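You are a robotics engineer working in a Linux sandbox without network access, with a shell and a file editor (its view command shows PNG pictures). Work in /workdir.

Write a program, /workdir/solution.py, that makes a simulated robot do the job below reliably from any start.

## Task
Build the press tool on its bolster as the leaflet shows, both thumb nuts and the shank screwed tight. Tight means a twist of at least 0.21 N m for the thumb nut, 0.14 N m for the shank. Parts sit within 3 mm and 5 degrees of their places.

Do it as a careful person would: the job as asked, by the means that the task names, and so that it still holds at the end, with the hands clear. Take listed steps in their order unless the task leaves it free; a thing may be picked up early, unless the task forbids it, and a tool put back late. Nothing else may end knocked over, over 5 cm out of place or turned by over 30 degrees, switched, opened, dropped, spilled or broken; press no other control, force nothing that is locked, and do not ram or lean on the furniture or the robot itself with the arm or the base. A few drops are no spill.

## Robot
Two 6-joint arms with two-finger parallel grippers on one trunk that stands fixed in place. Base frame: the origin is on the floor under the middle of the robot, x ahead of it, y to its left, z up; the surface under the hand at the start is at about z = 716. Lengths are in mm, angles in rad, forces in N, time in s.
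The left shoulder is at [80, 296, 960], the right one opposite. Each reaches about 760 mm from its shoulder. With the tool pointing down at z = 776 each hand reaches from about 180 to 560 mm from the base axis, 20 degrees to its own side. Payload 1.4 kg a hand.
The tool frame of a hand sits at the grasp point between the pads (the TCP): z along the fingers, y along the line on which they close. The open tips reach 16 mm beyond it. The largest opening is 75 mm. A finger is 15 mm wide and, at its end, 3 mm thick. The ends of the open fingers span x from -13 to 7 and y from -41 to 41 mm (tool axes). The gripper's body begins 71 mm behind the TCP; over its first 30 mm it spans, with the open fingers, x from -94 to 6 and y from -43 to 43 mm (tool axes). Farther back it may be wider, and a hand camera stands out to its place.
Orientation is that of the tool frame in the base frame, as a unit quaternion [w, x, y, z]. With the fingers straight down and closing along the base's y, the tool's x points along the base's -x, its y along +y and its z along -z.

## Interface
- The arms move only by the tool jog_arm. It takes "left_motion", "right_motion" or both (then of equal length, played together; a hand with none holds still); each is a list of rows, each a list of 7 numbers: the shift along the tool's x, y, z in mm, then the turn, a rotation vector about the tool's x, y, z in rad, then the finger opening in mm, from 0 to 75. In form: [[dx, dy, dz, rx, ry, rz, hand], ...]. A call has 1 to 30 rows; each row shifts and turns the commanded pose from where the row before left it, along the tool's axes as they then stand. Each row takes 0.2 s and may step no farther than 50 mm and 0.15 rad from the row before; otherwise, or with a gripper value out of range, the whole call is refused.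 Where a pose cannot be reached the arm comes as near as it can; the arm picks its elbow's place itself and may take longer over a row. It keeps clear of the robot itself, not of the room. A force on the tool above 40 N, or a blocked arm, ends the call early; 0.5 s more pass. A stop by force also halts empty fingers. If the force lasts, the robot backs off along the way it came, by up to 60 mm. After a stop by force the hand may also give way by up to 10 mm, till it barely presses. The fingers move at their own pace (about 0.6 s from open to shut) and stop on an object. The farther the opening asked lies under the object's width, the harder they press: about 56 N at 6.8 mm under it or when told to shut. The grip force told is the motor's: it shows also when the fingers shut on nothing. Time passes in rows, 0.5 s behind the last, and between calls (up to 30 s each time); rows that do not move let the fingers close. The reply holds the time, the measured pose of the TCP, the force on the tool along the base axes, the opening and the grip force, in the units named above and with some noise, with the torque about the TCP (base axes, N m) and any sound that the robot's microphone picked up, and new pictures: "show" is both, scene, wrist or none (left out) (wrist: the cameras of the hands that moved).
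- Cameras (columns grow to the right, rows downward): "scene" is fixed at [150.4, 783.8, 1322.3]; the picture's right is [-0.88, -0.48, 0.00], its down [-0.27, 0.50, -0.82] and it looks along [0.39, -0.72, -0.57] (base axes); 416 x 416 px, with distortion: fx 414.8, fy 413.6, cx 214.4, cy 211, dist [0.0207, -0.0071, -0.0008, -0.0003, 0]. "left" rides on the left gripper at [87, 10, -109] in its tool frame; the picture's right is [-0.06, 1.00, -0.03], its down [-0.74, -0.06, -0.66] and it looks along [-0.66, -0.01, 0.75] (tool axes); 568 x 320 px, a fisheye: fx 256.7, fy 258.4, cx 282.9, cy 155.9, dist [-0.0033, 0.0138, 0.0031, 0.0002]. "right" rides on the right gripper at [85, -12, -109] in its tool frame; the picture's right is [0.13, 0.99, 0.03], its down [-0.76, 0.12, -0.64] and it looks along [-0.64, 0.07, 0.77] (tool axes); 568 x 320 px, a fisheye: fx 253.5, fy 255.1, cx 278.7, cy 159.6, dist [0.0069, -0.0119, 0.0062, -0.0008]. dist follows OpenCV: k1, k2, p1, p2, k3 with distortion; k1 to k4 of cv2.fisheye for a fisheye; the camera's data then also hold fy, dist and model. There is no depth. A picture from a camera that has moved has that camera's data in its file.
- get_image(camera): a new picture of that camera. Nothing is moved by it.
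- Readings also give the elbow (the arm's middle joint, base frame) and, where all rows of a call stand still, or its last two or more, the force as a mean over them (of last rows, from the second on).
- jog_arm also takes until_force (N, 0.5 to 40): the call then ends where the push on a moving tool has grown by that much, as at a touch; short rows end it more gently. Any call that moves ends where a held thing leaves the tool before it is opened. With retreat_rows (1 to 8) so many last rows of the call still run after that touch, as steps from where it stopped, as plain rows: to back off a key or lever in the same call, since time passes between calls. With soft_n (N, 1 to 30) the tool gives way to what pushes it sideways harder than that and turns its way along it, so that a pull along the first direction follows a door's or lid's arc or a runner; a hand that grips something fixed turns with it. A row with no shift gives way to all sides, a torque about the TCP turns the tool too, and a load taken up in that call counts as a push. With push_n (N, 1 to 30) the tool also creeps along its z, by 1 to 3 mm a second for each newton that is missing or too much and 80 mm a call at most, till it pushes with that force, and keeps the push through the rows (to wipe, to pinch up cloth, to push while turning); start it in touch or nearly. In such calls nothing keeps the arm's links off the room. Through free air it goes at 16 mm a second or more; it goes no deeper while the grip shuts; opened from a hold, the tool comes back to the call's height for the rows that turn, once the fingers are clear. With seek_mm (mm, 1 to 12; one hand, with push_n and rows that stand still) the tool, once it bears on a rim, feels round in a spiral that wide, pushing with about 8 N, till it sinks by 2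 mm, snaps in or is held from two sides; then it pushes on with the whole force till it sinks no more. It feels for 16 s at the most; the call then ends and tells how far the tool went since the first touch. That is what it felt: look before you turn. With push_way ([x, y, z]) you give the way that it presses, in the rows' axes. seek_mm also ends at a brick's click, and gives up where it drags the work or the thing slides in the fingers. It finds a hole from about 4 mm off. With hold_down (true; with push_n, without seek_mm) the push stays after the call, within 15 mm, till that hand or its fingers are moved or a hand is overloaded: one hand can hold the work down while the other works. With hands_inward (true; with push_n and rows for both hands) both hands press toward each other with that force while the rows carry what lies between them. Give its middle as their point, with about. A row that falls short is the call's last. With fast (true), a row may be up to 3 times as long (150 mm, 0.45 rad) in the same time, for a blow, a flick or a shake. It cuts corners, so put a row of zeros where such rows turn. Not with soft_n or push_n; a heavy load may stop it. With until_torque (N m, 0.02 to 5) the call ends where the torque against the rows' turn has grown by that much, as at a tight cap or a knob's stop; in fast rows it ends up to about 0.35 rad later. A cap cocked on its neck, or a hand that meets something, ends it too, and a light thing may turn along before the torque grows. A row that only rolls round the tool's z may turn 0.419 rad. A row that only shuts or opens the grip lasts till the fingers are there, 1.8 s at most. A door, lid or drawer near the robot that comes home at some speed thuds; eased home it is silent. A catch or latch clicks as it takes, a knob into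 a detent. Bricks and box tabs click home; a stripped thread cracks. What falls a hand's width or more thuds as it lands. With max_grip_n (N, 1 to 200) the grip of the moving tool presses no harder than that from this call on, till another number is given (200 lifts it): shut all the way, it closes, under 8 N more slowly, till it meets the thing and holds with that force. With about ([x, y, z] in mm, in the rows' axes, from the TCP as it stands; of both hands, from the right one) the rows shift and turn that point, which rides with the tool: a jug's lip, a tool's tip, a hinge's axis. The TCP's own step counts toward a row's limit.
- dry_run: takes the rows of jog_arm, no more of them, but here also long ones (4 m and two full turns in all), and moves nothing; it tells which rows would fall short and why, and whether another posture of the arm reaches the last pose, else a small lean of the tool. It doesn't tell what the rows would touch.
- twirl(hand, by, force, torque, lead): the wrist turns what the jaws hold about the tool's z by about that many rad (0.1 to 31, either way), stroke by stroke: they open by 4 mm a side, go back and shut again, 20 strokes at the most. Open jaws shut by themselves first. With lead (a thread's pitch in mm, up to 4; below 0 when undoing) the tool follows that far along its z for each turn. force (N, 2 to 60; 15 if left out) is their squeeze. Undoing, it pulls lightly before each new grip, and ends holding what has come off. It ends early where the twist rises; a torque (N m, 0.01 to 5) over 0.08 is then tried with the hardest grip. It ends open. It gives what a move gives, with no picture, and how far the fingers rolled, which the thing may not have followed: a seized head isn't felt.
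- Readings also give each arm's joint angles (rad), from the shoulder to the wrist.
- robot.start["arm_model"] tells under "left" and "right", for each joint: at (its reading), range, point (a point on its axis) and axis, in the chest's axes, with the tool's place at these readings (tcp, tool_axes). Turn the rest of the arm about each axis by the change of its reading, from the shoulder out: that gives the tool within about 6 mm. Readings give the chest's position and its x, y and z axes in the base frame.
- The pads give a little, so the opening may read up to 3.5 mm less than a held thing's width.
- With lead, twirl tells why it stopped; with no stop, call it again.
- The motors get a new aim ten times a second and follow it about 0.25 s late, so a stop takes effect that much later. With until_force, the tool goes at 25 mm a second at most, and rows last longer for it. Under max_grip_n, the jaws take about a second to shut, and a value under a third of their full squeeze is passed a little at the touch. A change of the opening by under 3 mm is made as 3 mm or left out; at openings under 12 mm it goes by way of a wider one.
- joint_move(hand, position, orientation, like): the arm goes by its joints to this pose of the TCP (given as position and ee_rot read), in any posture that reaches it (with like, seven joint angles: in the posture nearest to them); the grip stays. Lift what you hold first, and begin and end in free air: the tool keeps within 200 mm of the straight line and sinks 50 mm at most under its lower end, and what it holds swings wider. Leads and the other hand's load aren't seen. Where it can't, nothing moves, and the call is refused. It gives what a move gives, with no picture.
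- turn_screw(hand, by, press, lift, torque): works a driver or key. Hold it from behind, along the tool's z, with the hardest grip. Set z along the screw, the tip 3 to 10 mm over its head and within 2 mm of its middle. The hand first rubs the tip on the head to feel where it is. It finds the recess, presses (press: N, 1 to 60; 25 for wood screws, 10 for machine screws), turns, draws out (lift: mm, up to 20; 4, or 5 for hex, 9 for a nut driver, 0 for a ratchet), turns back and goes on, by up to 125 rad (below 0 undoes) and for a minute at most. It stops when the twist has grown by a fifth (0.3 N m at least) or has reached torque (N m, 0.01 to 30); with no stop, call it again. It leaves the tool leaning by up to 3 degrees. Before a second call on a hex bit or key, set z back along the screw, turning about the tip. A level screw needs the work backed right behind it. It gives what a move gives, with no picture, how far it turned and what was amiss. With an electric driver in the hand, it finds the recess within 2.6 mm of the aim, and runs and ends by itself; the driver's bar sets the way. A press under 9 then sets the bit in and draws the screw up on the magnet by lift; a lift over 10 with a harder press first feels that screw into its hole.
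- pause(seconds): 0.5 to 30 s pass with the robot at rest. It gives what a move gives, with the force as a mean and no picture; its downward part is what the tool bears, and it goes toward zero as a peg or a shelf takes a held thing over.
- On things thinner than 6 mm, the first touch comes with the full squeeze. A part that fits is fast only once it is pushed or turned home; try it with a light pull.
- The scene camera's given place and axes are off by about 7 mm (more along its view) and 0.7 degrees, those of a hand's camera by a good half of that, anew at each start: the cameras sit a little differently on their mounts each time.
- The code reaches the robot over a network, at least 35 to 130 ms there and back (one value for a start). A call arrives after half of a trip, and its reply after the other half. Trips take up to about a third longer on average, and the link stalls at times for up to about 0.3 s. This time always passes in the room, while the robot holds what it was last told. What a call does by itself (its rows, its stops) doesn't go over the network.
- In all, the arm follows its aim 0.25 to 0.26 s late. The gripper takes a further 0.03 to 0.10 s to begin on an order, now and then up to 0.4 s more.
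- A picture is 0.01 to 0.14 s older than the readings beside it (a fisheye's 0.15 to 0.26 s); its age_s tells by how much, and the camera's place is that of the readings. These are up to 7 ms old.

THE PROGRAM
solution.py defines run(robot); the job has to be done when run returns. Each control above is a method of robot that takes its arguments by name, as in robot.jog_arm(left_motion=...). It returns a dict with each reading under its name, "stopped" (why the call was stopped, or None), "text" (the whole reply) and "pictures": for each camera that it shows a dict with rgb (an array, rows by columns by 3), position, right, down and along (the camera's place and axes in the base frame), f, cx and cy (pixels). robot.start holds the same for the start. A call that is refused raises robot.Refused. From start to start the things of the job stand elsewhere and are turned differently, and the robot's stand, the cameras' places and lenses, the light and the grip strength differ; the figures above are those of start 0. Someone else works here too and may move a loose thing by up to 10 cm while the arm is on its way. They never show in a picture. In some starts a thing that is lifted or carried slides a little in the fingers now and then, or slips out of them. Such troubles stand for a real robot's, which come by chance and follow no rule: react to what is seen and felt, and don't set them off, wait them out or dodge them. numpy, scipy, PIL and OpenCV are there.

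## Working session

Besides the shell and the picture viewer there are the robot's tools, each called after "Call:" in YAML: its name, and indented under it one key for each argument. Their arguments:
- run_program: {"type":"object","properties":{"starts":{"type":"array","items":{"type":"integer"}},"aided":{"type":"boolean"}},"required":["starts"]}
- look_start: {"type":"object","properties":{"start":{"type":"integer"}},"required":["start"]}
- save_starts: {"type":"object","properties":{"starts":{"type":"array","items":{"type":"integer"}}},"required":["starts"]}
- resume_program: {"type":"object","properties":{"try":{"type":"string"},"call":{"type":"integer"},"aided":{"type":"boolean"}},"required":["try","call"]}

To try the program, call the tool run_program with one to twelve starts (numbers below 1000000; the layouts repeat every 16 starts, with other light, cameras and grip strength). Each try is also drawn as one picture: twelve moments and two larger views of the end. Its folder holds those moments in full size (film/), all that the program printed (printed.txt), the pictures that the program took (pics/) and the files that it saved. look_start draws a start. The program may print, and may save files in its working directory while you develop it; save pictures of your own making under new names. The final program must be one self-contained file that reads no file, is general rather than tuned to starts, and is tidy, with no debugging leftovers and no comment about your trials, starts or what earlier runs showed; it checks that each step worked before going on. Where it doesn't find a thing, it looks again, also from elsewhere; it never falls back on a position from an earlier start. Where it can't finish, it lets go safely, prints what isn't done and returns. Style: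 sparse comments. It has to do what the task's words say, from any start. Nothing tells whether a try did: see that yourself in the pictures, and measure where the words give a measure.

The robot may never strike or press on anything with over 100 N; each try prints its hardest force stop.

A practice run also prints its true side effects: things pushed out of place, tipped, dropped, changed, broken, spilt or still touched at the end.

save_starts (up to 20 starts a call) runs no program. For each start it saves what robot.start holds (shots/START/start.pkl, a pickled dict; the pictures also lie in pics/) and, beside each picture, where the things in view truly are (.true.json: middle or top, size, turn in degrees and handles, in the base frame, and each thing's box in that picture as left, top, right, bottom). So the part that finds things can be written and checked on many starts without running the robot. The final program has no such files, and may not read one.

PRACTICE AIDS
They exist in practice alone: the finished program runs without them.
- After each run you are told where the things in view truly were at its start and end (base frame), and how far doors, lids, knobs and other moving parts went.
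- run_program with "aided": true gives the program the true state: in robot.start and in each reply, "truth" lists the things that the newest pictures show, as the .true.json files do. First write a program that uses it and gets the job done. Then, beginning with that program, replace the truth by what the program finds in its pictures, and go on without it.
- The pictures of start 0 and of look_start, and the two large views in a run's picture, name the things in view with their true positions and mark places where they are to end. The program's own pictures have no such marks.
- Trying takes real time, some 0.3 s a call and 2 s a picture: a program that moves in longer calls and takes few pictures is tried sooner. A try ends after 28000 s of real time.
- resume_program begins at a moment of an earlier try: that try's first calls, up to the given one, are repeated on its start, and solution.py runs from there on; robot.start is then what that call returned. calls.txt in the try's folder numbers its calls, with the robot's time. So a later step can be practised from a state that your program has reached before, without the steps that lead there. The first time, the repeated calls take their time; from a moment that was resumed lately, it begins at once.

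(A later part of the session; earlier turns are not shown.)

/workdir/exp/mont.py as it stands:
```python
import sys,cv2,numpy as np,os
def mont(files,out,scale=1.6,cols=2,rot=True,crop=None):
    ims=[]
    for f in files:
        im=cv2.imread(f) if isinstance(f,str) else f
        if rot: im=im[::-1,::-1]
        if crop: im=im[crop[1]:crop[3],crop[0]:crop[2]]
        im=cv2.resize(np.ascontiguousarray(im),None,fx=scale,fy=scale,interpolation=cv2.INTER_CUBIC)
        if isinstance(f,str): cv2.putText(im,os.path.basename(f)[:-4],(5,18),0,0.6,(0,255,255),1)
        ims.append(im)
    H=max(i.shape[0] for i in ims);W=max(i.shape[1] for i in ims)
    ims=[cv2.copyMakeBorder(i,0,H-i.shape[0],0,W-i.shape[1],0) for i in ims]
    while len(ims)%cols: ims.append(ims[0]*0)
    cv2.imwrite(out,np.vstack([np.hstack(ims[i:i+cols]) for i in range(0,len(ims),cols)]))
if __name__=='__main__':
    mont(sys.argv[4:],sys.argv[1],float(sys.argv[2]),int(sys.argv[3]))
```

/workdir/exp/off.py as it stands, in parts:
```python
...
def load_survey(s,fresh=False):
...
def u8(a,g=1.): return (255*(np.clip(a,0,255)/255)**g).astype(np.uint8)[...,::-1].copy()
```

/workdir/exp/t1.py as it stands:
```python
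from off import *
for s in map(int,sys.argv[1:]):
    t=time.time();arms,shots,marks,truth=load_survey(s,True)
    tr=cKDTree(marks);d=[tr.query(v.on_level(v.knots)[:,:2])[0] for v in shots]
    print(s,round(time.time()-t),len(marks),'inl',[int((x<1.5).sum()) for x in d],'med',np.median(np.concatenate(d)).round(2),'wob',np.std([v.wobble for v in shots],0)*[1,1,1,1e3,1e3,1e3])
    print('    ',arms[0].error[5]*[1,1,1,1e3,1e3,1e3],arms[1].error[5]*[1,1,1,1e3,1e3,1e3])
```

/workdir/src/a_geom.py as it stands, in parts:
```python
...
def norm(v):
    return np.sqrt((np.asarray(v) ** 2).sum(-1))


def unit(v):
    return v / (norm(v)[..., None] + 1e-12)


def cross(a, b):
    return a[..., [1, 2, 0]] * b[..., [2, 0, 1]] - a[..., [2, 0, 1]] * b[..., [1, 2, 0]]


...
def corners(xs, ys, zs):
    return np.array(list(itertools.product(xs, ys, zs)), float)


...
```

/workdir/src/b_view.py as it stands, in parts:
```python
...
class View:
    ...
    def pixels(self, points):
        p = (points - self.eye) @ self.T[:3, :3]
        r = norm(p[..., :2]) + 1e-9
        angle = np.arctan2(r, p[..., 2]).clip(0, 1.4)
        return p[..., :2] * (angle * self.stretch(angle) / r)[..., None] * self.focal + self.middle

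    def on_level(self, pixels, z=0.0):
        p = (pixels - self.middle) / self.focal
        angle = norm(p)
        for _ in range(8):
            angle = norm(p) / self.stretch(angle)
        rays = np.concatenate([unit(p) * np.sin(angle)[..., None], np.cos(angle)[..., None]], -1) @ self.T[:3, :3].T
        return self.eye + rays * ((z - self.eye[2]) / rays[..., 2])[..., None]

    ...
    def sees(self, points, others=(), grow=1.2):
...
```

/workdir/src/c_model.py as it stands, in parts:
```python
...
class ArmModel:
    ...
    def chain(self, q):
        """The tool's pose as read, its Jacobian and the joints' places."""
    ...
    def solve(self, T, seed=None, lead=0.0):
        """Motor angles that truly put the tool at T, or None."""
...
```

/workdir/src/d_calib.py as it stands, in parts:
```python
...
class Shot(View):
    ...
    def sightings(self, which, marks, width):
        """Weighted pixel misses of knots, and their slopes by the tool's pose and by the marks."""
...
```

View /tmp/m.png

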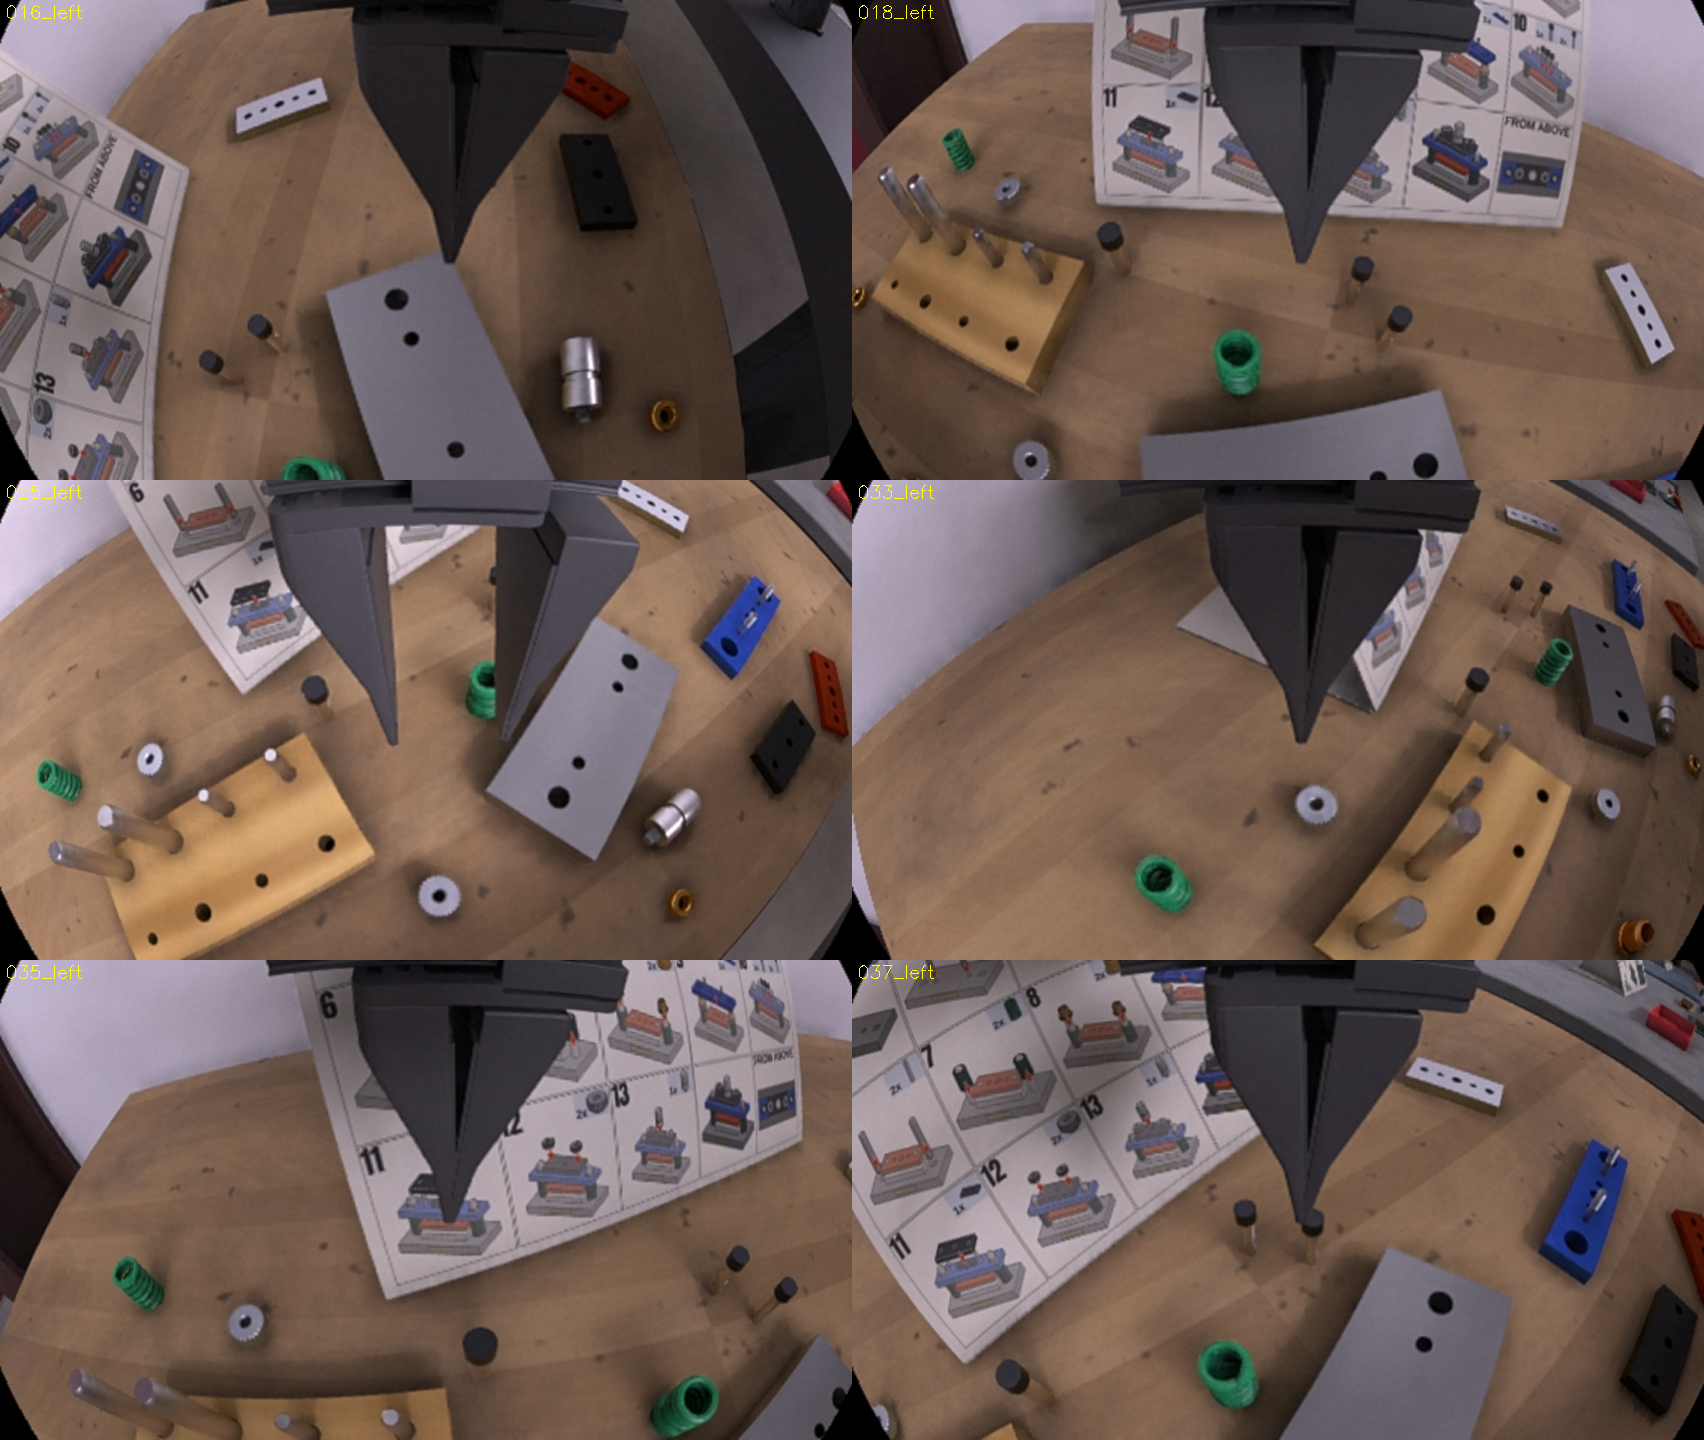

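```bash
cd /workdir/exp && export OMP_NUM_THREADS=1 && (python t1.py 0 1 2 3 4 5 > /tmp/a.txt & python t1.py 6 7 8 9 10 11 > /tmp/b.txt; wait; cat /tmp/a.txt /tmp/b.txt)
```

```text
0 5 89 inl [8, 25, 24, 13, 15, 27, 11, 17, 18, 17, 24, 15, 12, 18, 24, 0, 24, 31, 17, 20, 25, 23, 19, 22] med 0.31 wob [0.83 0.79 0.29 1.39 1.03 1.43]
     [ -8.8    4.37  10.01  -2.03 -17.68  -0.01] [  9.    -3.35 -10.26   7.96 -22.13  -0.02]
1 4 110 inl [27, 32, 20, 12, 18, 16, 19, 15, 14, 17, 16, 23, 8, 25, 30, 20, 30, 24, 19, 17, 18, 27, 20, 23] med 0.24 wob [0.24 0.28 0.23 0.51 0.52 1.15]
     [  1.84  -0.2   -4.44   0.71 -20.25  -0.  ] [ -1.95   0.04  -3.97   4.32 -10.87   0.01]
2 4 76 inl [6, 12, 14, 7, 25, 20, 13, 12, 21, 17, 18, 16, 11, 12, 18, 9, 21, 25, 14, 17, 14, 17, 14, 14] med 0.7 wob [0.18 0.25 0.16 0.6  0.55 1.04]
     [ -2.8    0.09  -8.86   3.3  -13.62  -0.01] [  2.75   0.02  -8.9   -1.57 -13.51  -0.  ]
3 4 82 inl [12, 15, 13, 10, 21, 22, 16, 20, 20, 18, 10, 18, 10, 19, 14, 13, 21, 18, 17, 14, 12, 19, 15, 17] med 0.3 wob [0.61 0.32 0.2  0.64 1.14 1.25]
     [  1.1    1.87 -11.12   0.52 -20.44   0.  ] [ -1.01  -2.24  -3.42  -3.43 -13.88  -0.  ]
4 4 92 inl [11, 12, 13, 13, 23, 19, 12, 16, 19, 22, 11, 23, 7, 18, 18, 13, 21, 26, 22, 17, 22, 31, 27, 25] med 0.27 wob [0.28 0.2  0.11 0.38 0.61 1.04]
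     [ -2.85  -0.48  -9.25   0.29 -23.28  -0.01] [  2.87   0.45 -10.03  -2.74 -18.17  -0.01]
5 5 100 inl [17, 18, 23, 11, 21, 23, 12, 23, 25, 23, 14, 23, 18, 32, 21, 13, 20, 24, 16, 20, 24, 26, 19, 24] med 0.21 wob [0.28 0.26 0.14 0.59 0.83 1.06]
     [  2.02  -0.03  -0.25  -1.66 -11.51   0.  ] [ -1.9   -0.02  -0.67   0.36 -15.97   0.  ]
6 5 93 inl [8, 14, 17, 18, 29, 21, 10, 15, 14, 24, 27, 19, 12, 14, 19, 15, 28, 26, 18, 20, 22, 27, 21, 27] med 0.43 wob [0.38 0.27 0.29 0.68 0.95 1.13]
     [  2.84  -0.19  -2.34   2.82 -18.02   0.  ] [ -2.88   0.03  -1.62   0.43 -18.48   0.01]
7 5 105 inl [20, 22, 19, 13, 20, 28, 21, 20, 19, 19, 22, 31, 13, 17, 24, 18, 21, 26, 17, 18, 22, 18, 15, 16] med 0.24 wob [0.26 0.26 0.13 0.54 0.6  1.15]
     [  1.45  -0.31  -8.61   0.31 -14.01   0.  ] [ -1.4    0.29  -5.98  -1.27 -17.19   0.  ]
8 4 97 inl [9, 9, 19, 13, 28, 21, 18, 16, 17, 18, 22, 28, 7, 9, 16, 22, 32, 33, 14, 21, 28, 38, 31, 22] med 0.21 wob [0.49 0.33 0.2  0.75 0.77 1.23]
     [ -2.81   1.97  -0.97   4.31 -15.46  -0.  ] [  2.75  -1.69  -5.84   2.03 -23.32  -0.01]
9 5 114 inl [15, 17, 25, 19, 35, 30, 16, 15, 25, 30, 21, 31, 9, 21, 21, 17, 27, 32, 17, 22, 23, 32, 29, 26] med 0.36 wob [0.4  0.31 0.18 0.67 0.65 0.95]
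     [ -0.73   0.31  -0.35  -1.88 -14.35  -0.  ] [  0.65  -0.16  -1.77   0.28 -11.5   -0.  ]
10 5 87 inl [9, 15, 17, 12, 23, 27, 13, 18, 21, 21, 12, 20, 9, 21, 13, 15, 19, 23, 19, 13, 18, 22, 25, 13] med 0.46 wob [0.54 0.43 0.25 0.74 0.67 1.5 ]
     [ -2.93   0.77  -6.77   2.82 -10.51  -0.  ] [  3.05  -0.55 -10.39  -2.08 -23.04  -0.01]
11 4 89 inl [15, 23, 21, 9, 16, 23, 13, 19, 15, 16, 14, 21, 16, 25, 18, 9, 14, 19, 16, 22, 23, 16, 10, 18] med 0.41 wob [0.28 0.35 0.17 0.54 0.85 1.1 ]
     [  4.64  -1.69  -1.2    3.25 -22.6    0.01] [ -4.42   1.25  -1.94   0.82 -11.09   0.01]
```

```bash
cd /workdir/exp && export OMP_NUM_THREADS=1 && cat > t2.py <<'E'
from off import *
for s in range(12):
    arms,shots,marks,truth=load_survey(s)
    tr=cKDTree(marks);d=[tr.query(v.on_level(v.knots)[:,:2])[0] for v in shots]
    D=np.concatenate(d)
    print(s,'n',len(D),'inl',(D<1.5).mean().round(2),'rms',np.sqrt((D[D<1.5]**2).mean()).round(2))
arms,shots,marks,truth=load_survey(0)
for v in shots: print(len(v.knots),v.wobble*[1,1,1,1e3,1e3,1e3],v.lead*1e3)
E
python t2.py; cat ../runs/006_start0/printed.txt | head
```

```text
0 n 596 inl 0.75 rms 0.37
1 n 631 inl 0.78 rms 0.33
2 n 689 inl 0.53 rms 0.39
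3 n 590 inl 0.65 rms 0.31
4 n 654 inl 0.67 rms 0.28
5 n 643 inl 0.76 rms 0.28
6 n 753 inl 0.62 rms 0.37
7 n 681 inl 0.7 rms 0.28
8 n 576 inl 0.85 rms 0.32
9 n 840 inl 0.66 rms 0.35
10 n 676 inl 0.62 rms 0.38
11 n 650 inl 0.63 rms 0.37
16 [-0.05  0.42 -0.08  0.86  0.04  0.34] [  2.37  20.41   1.79 -11.7   10.85 -15.54]
31 [-0.46 -0.16 -0.26  0.13 -0.25  0.41] [ 0.09  0.97 10.94 -5.32 -1.45 16.41]
32 [ 0.41  0.34  0.02 -0.5  -1.28  0.83] [  0.74  20.43 -14.83 -11.47 -13.32  14.32]
18 [ 0.18  0.08  0.15 -0.43  0.15  1.03] [  4.3   27.04 -21.37  -8.54  11.33 -16.26]
24 [-0.14 -0.4   0.03  0.33 -0.1  -0.2 ] [ -2.37  18.19 -14.98 -14.42  -8.65  18.91]
36 [-0.52 -0.07  0.11  1.07  0.19  0.73] [ -3.45 -33.68  18.31   8.53  16.79 -12.73]
17 [ 0.16 -0.13  0.07 -0.6   0.14 -0.55] [  0.68 -29.42  12.18 -11.47   7.64  16.23]
32 [ 0.23  0.22  0.06 -0.69 -0.48  0.7 ] [  0.14  25.86 -21.12  14.93  -9.18 -12.88]
30 [-0.18  0.15 -0.02 -0.23  0.96 -1.82] [  1.32  17.45  -1.19  -9.12  14.53 -16.93]
24 [ 0.02  0.09 -0.07 -0.27  0.46  0.27] [ 0.98 -2.43 -0.04 -7.37 10.66 16.65]
32 [ 0.45 -0.54 -0.01  0.59  0.26 -1.32] [ -3.24 -18.98   1.27  -7.86  -6.3  -14.34]
21 [-0.12  0.    0.02  0.58  0.59 -0.19] [ -5.29 -26.2    7.64 -10.53 -10.1   17.15]
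15 [ 0.46  1.03  0.39  2.49 -1.55  3.38] [  6.39  19.36 -18.67  17.34  17.66 -13.41]
20 [-0.19 -1.5  -0.16 -2.79  0.8   2.98] [  0.21 -14.87  10.37  10.06  16.68  13.59]
24 [ 1.01 -0.89  0.45 -1.84 -1.39  0.31] [ -0.8   24.92 -16.68  15.85 -21.05  10.74]
12 [0. 0. 0. 0. 0. 0.] [  6.39  17.8   -6.89  -8.36  14.61 -15.42]
26 [-0.56  1.42  0.07  2.02  0.08 -0.68] [ -8.07  24.72 -15.5   -6.15 -17.18  12.45]
32 [ 1.48  0.86 -0.24  2.27 -0.8   0.59] [ -9.82 -37.03  18.1   11.68  11.39 -17.13]
22 [-0.83  0.16  0.3   0.95 -1.29 -1.11] [ -6.83 -32.85   9.95 -12.11   5.82  16.29]
22 [ 1.39 -0.37  0.54 -0.62 -2.62 -0.87] [ -7.53  30.75 -28.39  24.   -15.5  -17.43]
31 [-1.51 -0.64 -0.6  -2.7   0.97 -2.06] [  0.45  31.5  -25.95  14.54  17.06 -12.82]
30 [-2.44 -1.09  0.14 -0.07  2.55 -3.46] [ 2.75  1.17 -3.35 -2.44 17.82 16.65]
24 [ 0.41  2.09 -0.11  2.7  -0.38  0.96] [ -2.93 -32.26   6.93  -9.66 -15.72 -16.12]
25 [ 0.8  -1.06 -0.79 -0.14  0.66  0.2 ] [-11.78 -29.56  14.59 -10.08 -13.82  14.99]
```

```bash
cd /workdir/exp && export OMP_NUM_THREADS=1 && cat > t2.py <<'E'
from off import *
np.set_printoptions(precision=1)
for s in (0,3,10,8,1):
    arms,shots,marks,truth=load_survey(s)
    for a in arms:
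        w=np.array([v.wobble for v in shots if v.arm is a])
        e=a.error*1e3;e[5:,:3]/=1e3
        print(s,a.side,'wob',(w.std(0)*[1,1,1,1e3,1e3,1e3]).round(2));print('   ',*e[[0,1,3,5,6]])
E
python t2.py
```

```text
0 left wob [0.3 0.3 0.1 0.6 0.5 0.8]
    [ 29.3  21.9 -13.4 -42.8  42.2   8.9] [ 0.  -0.1  2.1 10.5  3.7  0. ] [ 0.9 10.4 11.3  4.4  0.5 -1.6] [ -8.8   4.4  10.   -2.  -17.7  -0. ] [ 1.2  0.4  2.   5.5 -3.5 -0.6]
0 right wob [1.1 1.1 0.4 1.9 1.3 1.8]
    [-28.3   8.1 -21.8 121.5 -11.4  18.2] [0.  1.3 0.1 3.6 4.9 0. ] [ 1.2 14.5 -2.1  7.2 -3.5 -3.2] [  9.   -3.3 -10.3   8.  -22.1  -0. ] [ 3.6  3.4 -6.1  0.1 -0.3 -0.5]
3 left wob [0.8 0.4 0.2 0.5 1.2 1. ]
    [ -9.8  23.5 -18.8  70.2  -4.6  28.5] [0.  0.1 0.1 5.9 3.7 0. ] [-0.6 14.8  8.4  7.5  0.8 -2.2] [  1.1   1.9 -11.1   0.5 -20.4   0. ] [ 0.9  0.4 -1.5  0.6 -4.  -3. ]
3 right wob [0.4 0.2 0.1 0.8 1.1 1.4]
    [ -5.   20.1   0.7   5.1 -35.5 -41. ] [ 0.  -0.3  1.5  8.   3.1 -0. ] [ 0.6 10.2  7.9  5.1  2.6 -2.3] [ -1.   -2.2  -3.4  -3.4 -13.9  -0. ] [ 1.2  0.5 -1.5  2.  -1.5 -2.9]
10 left wob [0.7 0.5 0.3 0.8 0.8 1.8]
    [ 12.7 -10.2   2.9 -79.2  -1.   22.9] [ 0.   0.3  4.3  6.7  2.1 -0. ] [ 1.9 17.6  7.2 -2.5  6.  -1.4] [ -2.9   0.8  -6.8   2.8 -10.5  -0. ] [-0.9 -0.2  0.5 -2.7 -1.1 -0.7]
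10 right wob [0.2 0.3 0.1 0.7 0.5 1.1]
    [-19.3   9.7  -9.5  -6.5 -26.8 -14.9] [ 0.   0.1  2.6  6.1  2.6 -0. ] [ 0.3 10.6  6.3  1.9  4.1 -0.3] [  3.1  -0.6 -10.4  -2.1 -23.   -0. ] [-0.2  0.4  1.1  1.7 -1.4 -1.8]
8 left wob [0.2 0.4 0.1 0.4 0.4 1.3]
    [  6.   20.1 -15.9 -13.  -26.9 -60.7] [ 0.  -0.2  2.5  8.   2.5  0. ] [-0.5  9.   9.4  3.8  4.6 -2.2] [ -2.8   2.   -1.    4.3 -15.5  -0. ] [ 1.1  0.2 -1.5  0.6 -1.4  3.4]
8 right wob [0.7 0.3 0.3 1.  1.  1.2]
    [-22.8  16.3 -11.3  61.  -15.4  72.6] [ 0.  -0.   0.7  5.6  3.4  0. ] [ 1.  15.3  6.7  5.4  1.6 -0.8] [  2.8  -1.7  -5.8   2.  -23.3  -0. ] [ 0.5  0.6  2.  -1.1 -4.6  4.2]
1 left wob [0.3 0.3 0.3 0.5 0.5 1.2]
    [-0.  22.7  2.2 14.8 19.4 35.8] [ 0.  -0.3  2.1  6.5  2.8  0. ] [ 0.3  6.4  7.9  3.4  3.8 -2.3] [  1.8  -0.2  -4.4   0.7 -20.2  -0. ] [ 0.3  0.5 -1.5  2.8 -4.  -2.5]
1 right wob [0.2 0.2 0.1 0.5 0.5 1.1]
    [19.6 11.8 -8.5 -8.7 40.7 22.8] [ 0.  -0.2  2.5  7.4  3.   0. ] [-0.1  9.7  7.2  3.1  2.9 -1.6] [ -2.    0.   -4.    4.3 -10.9   0. ] [-0.1  0.5  0.3  1.  -0.9  0.9]
```

```bash
cd /workdir/exp && export OMP_NUM_THREADS=1 && cat > t2.py <<'E'
from off import *
np.set_printoptions(precision=1)
def links(arm,q):
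    R=np.eye(3);out=[]
    for axis,angle in zip(arm.axes,q-arm.zero):
        R=R@rot(axis*angle);out.append(R)
    return out
for s,k in ((0,1),(3,0),(10,0),(8,1),(1,0)):
    arms,shots,marks,truth=load_survey(s)
    a=arms[k];V=[v for v in shots if v.arm is a and abs(v.wobble).sum()>0]
    tr=cKDTree(marks)
    for mode in('none','trans','link','tilt'):
        A=[];b=[]
        for v in V:
            gap,near=tr.query(v.on_level(v.knots)[:,:2]);w=np.flatnonzero(gap<1.5)
            miss,J,_=v.sightings(w,marks[near[w]],0.6)
            T,Jq,piv=a.chain(v.q+a.error[0]);L=links(a,v.q+a.error[0])
            if mode=='none': E=np.zeros((6,1));sp=[1]
            if mode=='trans': E=Jq*np.array([1,1,1,0,0,0])[:,None]*1e-3;sp=[50]*6
            if mode=='link': E=np.hstack([np.vstack([R,0*R]) for R in L[:5]]);sp=[5]*15
            if mode=='tilt': E=np.hstack([np.vstack([cross(R.T,T[:3,3]-p).T,R]) for R,p in zip(L[:5],piv[1:])])*1e-3;sp=[20]*15
            S=np.hstack([v.slopes,E])
            C=np.eye(len(miss))+J@np.diag((WOBBLE*.4)**2)@J.T;Wm=np.linalg.inv(np.linalg.cholesky(C))
            A.append(Wm@J@S);b.append(Wm@(miss+J@v.wobble+J@v.slopes@(a.error-ERROR_MEAN).ravel()))
        A=np.vstack(A);b=np.concatenate(b);P=np.diag(np.r_[ERROR_SPREAD.ravel(),sp]**-2.)
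        x=np.linalg.solve(A.T@A+P,A.T@b)
        print(s,k,mode,'chi',((A@x-b)**2).sum().round(),(x@P@x).round(),len(b),x[:6]*1e3,x[42:])
E
python t2.py
```

```text
0 1 none chi 442.0 99.0 470 [-29.1  -8.2 -25.6 137.6 -10.4  18.7] [0.]
0 1 trans chi 399.0 82.0 470 [-31.6  38.9  30.2  90.2  -9.5  17.4] [  4.7   7.7 -35.3  53.    6.5  15.5]
0 1 link chi 392.0 72.0 470 [-27.7  54.1   5.3  94.1 -12.2  21. ] [ 0.6 -1.4  0.2  2.   0.2 -4.3  3.3  1.6  3.9 -1.4 -3.6 -4.3 -5.3 -0.1  3.2]
0 1 tilt chi 330.0 101.0 470 [-37.   35.7 -14.9 135.7  -7.2  17.5] [ 10.4  26.4  13.4  -5.2  -2.5  -7.4 -35.1  11.6 -12.2  40.3 -14.5   1.9   1.1 -18.9   4.4]
3 0 none chi 157.0 34.0 390 [ -8.2  23.2 -23.   81.5  -4.5  26.8] [0.]
3 0 trans chi 137.0 35.0 390 [-8.5 44.3 10.9 49.7 -5.2 30.2] [  1.9   2.4 -19.2  26.2   8.7  -7.5]
3 0 link chi 129.0 38.0 390 [-7.4 45.8 -3.1 61.2 -5.3 31.1] [-1.3 -1.1 -0.7  1.2  0.5 -0.4  2.7  1.5  3.  -1.7 -1.4 -3.2 -2.9  0.6  1.3]
3 0 tilt chi 112.0 47.0 390 [  1.7  42.2 -14.1  76.4   8.6  38.4] [ -8.7   1.6   9.1   2.    1.9   4.1 -13.1  12.5   1.5  12.9 -17.4 -13.8  -5.4 -10.    3.5]
10 0 none chi 226.0 22.0 416 [ 11.6  -0.5   6.5 -87.3  -2.6  25.2] [0.]
10 0 trans chi 204.0 19.0 416 [  9.3 -33.9 -18.7 -47.5  -1.3  20.5] [  1.1  15.   13.1 -32.7 -10.4 -11.6]
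10 0 link chi 189.0 21.0 416 [  9.9 -31.9 -19.3 -37.2   0.3  21. ] [ 1.1 -0.8 -2.1  1.6 -1.   4.7 -2.4  0.3 -0.1  0.5 -0.6 -6.2  0.3 -1.3  0.9]
10 0 tilt chi 166.0 22.0 416 [  2.4 -23.5  -4.3 -81.7 -17.1  10.3] [13.5  4.1 -2.8 -3.9  7.3 -8.2 -7.6 -6.1  6.7  3.7 12.  12.3 16.1 -6.5 -7.9]
8 1 none chi 144.0 41.0 546 [-22.5  12.4 -17.5  75.4 -14.6  70.3] [0.]
8 1 trans chi 137.0 38.0 546 [-22.3  30.4   6.6  54.9 -14.5  72.3] [  0.2   7.1 -16.6  19.5   2.1  -1.7]
8 1 link chi 130.0 40.0 546 [-22.2  31.2   0.5  64.6 -14.2  73.4] [ 0.9  0.3 -0.7  1.4  0.2  0.4  0.5  0.4  2.2 -1.7  0.8 -1.9 -2.2 -1.7 -1.3]
8 1 tilt chi 100.0 49.0 546 [-17.6  20.8 -17.6  70.    1.5  79.8] [ -1.3   8.4  -4.    0.3   3.3  -1.4   4.5  17.7   1.    0.9 -19.4  15.9  12.2  -7.   -9.9]
1 0 none chi 104.0 7.0 458 [ 0.1 18.7  9.4 11.9 20.2 35.8] [0.]
1 0 trans chi 104.0 7.0 458 [ 1.2 21.3 10.3 13.1 20.  36.8] [-1.4  2.2  0.6 -0.9 -0.6  1.1]
1 0 link chi 99.0 6.0 458 [ 0.8 25.8  9.6  4.9 19.4 36.8] [ 0.6  0.7  0.  -0.2  0.6 -2.4  0.1  0.6 -0.3 -0.2  0.6 -0.3  0.2 -1.7  0.5]
1 0 tilt chi 93.0 7.0 458 [ 3.9 19.2  6.1  4.   1.6 31.2] [-6.2  5.2  1.7 -0.1  6.2  3.1 11.4  8.  -2.6 -4.  -0.8  3.2 11.4  1.1  6.2]
```

```bash
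cd /workdir/exp && export OMP_NUM_THREADS=1 && python - <<'E'
s=open('t2.py').read()
s=s.replace("for mode in('none','trans','link','tilt'):","for mode in('none','gain','quad','aff','base','tw'):")
s=s.replace("            S=np.hstack","""            dq=v.q-MIDWAY
            if mode=='gain': E=Jq*dq*1e-3;sp=[50]*6
            if mode=='quad': E=np.hstack([Jq*dq,Jq*dq**2])*1e-3;sp=[50]*12
            if mode=='aff': E=np.vstack([np.kron(np.eye(3),(T[:2,3]-a.base[:2]-[300,0])*1e-3),np.zeros((3,6))]);sp=[30]*6
            if mode=='base': E=v.slopes[:,30:]*([1,1,1,1e-3,1e-3,1e-3]*2);sp=[50]*12
            if mode=='tw': E=np.eye(6)[:,3:]*1e-3;sp=[50]*3
            S=np.hstack""")
open('t2.py','w').write(s)
E
python t2.py
```

```text
0 1 none chi 442.0 99.0 470 [-29.1  -8.2 -25.6 137.6 -10.4  18.7] [0.]
0 1 gain chi 432.0 91.0 470 [-29.3   2.4 -29.1 134.3 -10.9  18.4] [  2.6   6.7 -11.2   9.  -32.7  -0.9]
0 1 quad chi 402.0 39.0 470 [-30.   22.8 -11.6  91.7 -13.   17.3] [  1.1 -15.9 -20.1   1.3 -10.7   0.2   9.3 -21.1  32.7   5.4  45.7  -0.2]
0 1 aff chi 183.0 45.0 470 [-26.4  22.3  50.6  87.8 -12.6  24. ] [-43.9   0.6  -3.8   7.9 -13.2  -5.4]
0 1 base chi 441.0 96.0 470 [  9.7  -9.6 -24.6 138.5 -10.6  19.2] [  9.   -2.4 -14.1   8.4  -4.7 -39.    3.7   3.1  -5.8  -0.4  -1.6  -1.4]
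0 1 tw chi 380.0 81.0 470 [-28.   18.5   4.9 139.5  -8.3  20.1] [  6.1 -27.4  -0.6]
3 0 none chi 157.0 34.0 390 [ -8.2  23.2 -23.   81.5  -4.5  26.8] [0.]
3 0 gain chi 155.0 31.0 390 [ -8.3  31.  -35.6  83.2  -4.9  27. ] [-1.6 23.   8.3 14.5 -7.8  0.5]
3 0 quad chi 96.0 17.0 390 [ -8.2  49.3 -15.8  51.9  -7.3  28.2] [ -0.   -4.2  -5.3 -32.1 -11.3   0.1  -5.6  -4.2  24.1 118.8  -6.6   1.4]
3 0 aff chi 119.0 25.0 390 [-8.9 41.7  3.7 60.  -6.9 30. ] [-11.8  -3.5  -3.3   1.6  -6.1   1.3]
3 0 base chi 154.0 34.0 390 [ -2.8  22.3 -22.7  82.2  -4.2 -17.7] [  1.2   2.2 -12.6   0.5  -3.1   5.3   1.   -1.5  -1.    0.5  -4.1 -48.2]
3 0 tw chi 144.0 33.0 390 [-8.9 40.4 -7.7 76.  -4.7 30.1] [ -0.9 -12.   -2.6]
10 0 none chi 226.0 22.0 416 [ 11.6  -0.5   6.5 -87.3  -2.6  25.2] [0.]
10 0 gain chi 219.0 20.0 416 [ 11.5  12.2   3.2 -83.4  -2.5  24.9] [  2.7  25.9  -9.3 -17.4   6.5  -0. ]
10 0 quad chi 160.0 22.0 416 [ 10.8  18.5  21.7 -89.9  -2.1  23.5] [ -1.7 -18.1 -16.    4.1  25.   -1.1   5.7  94.8 -32.1 -28.6  62.9   0.4]
10 0 aff chi 171.0 23.0 416 [  9.7 -23.3 -14.9 -58.3  -1.   21.4] [16.1  3.5 -0.9  0.8 -0.5 -1.4]
10 0 base chi 225.0 21.0 416 [ 10.6  -1.5   6.2 -86.5  -2.7  38.8] [-2.3  0.8 -5.3  3.3  7.9 -1.  -1.1  0.2  0.  -3.8 -1.4 14.7]
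10 0 tw chi 215.0 20.0 416 [ 13.7 -14.6  -6.4 -82.2  -0.8  18.8] [0.4 7.1 7.8]
8 1 none chi 144.0 41.0 546 [-22.5  12.4 -17.5  75.4 -14.6  70.3] [0.]
8 1 gain chi 142.0 39.0 546 [-22.6  21.7 -26.1  77.2 -14.7  69.9] [ 0.9 21.   4.2  2.7 -9.9  1.4]
8 1 quad chi 125.0 25.0 546 [-22.5  36.7  -8.9  53.2 -16.4  71.5] [ -0.2   2.9  -5.5 -22.1  -1.2   1.1   2.4   2.4  11.4  73.1  23.6   0.9]
8 1 aff chi 130.0 26.0 546 [-21.1  25.5  -0.4  59.5 -17.8  71.3] [-11.4   3.1  -1.5   2.3  -5.6   2.7]
8 1 base chi 142.0 39.0 546 [-15.2  11.9 -17.8  76.7 -14.   20.9] [ 3.  -1.6 -8.   1.4 -5.5 -7.1  0.7  2.9  3.2 -1.7 -4.6 53.5]
8 1 tw chi 137.0 36.0 546 [-24.1  24.4  -9.6  71.5 -16.9  70.8] [-2.2 -9.4  4. ]
1 0 none chi 104.0 7.0 458 [ 0.1 18.7  9.4 11.9 20.2 35.8] [0.]
1 0 gain chi 103.0 7.0 458 [ 0.1 12.7 15.6 10.7 20.3 35.7] [ -0.7 -16.6  -4.1  -2.   -1.1  -0.4]
1 0 quad chi 92.0 5.0 458 [ 0.2 15.1  5.9 11.8 20.  36.5] [ -0.3  -6.1  -0.2   3.8  12.4  -0.1  -0.9 -19.6   7.6 -31.   50.7  -0.6]
1 0 aff chi 97.0 7.0 458 [ 1.3 22.9 18.5  7.1 19.  36.9] [-3.8 -2.2  1.4  2.  -3.3 -0.6]
1 0 base chi 104.0 6.0 458 [-1.7 18.5  9.8 12.  20.4 17.6] [  1.6  -0.2  -4.3   0.5  -2.6  -1.9   0.3  -0.4  -2.5   3.1  -3.8 -19.8]
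1 0 tw chi 101.0 7.0 458 [-0.5 22.2 12.6 12.5 19.5 36.2] [ 0.8 -4.2 -1.9]
```

```bash
cd /workdir/exp && export OMP_NUM_THREADS=1 && cat > t3.py <<'E'
from off import *
arms,shots,marks,truth=load_survey(1)
def crop(v,p,r=32,k=4):
    c=v.pixels(np.array(p,float)); im=cv2.getRectSubPix(v.rgb,(2*r,2*r),tuple(c.astype(float)))
    return cv2.resize(u8(im,0.7),None,fx=k,fy=k,interpolation=cv2.INTER_CUBIC)
v=shots[3]; P=[v.on_level(np.array([567-580/1.5,319-375/1.5]),10)]
v=shots[8]; P+=[v.on_level(np.array([567-(1316-852)/1.5,319-(803-480)/1.5]),14)]
P+=[[500,213,25],[263,267,12],[251,40,5],[460,102,20]]
ims=[]
for p in P:
    p=np.array(p,float);print(p)
    V=[v for v in shots if v.sees(p+corners((-15,15),(-15,15),(-10,10))).all()]
    V.sort(key=lambda v:norm(v.eye-p))
    V=V[:6];V.sort(key=lambda v:unit(v.eye-p)[2])
    for v in (V[0],V[len(V)//2],V[-1]):
        d=norm(v.eye-p);r=int(28*256/d)
        ims.append(cv2.resize(crop(v,p,r),(220,220),interpolation=cv2.INTER_AREA))
mont(ims,'/tmp/m.png',1,6)
E
python t3.py
```

```text
[308.16  15.57  10.  ]
[514.98 366.95  14.  ]
[500. 213.  25.]
[263. 267.  12.]
[251.  40.   5.]
[460. 102.  20.]
```

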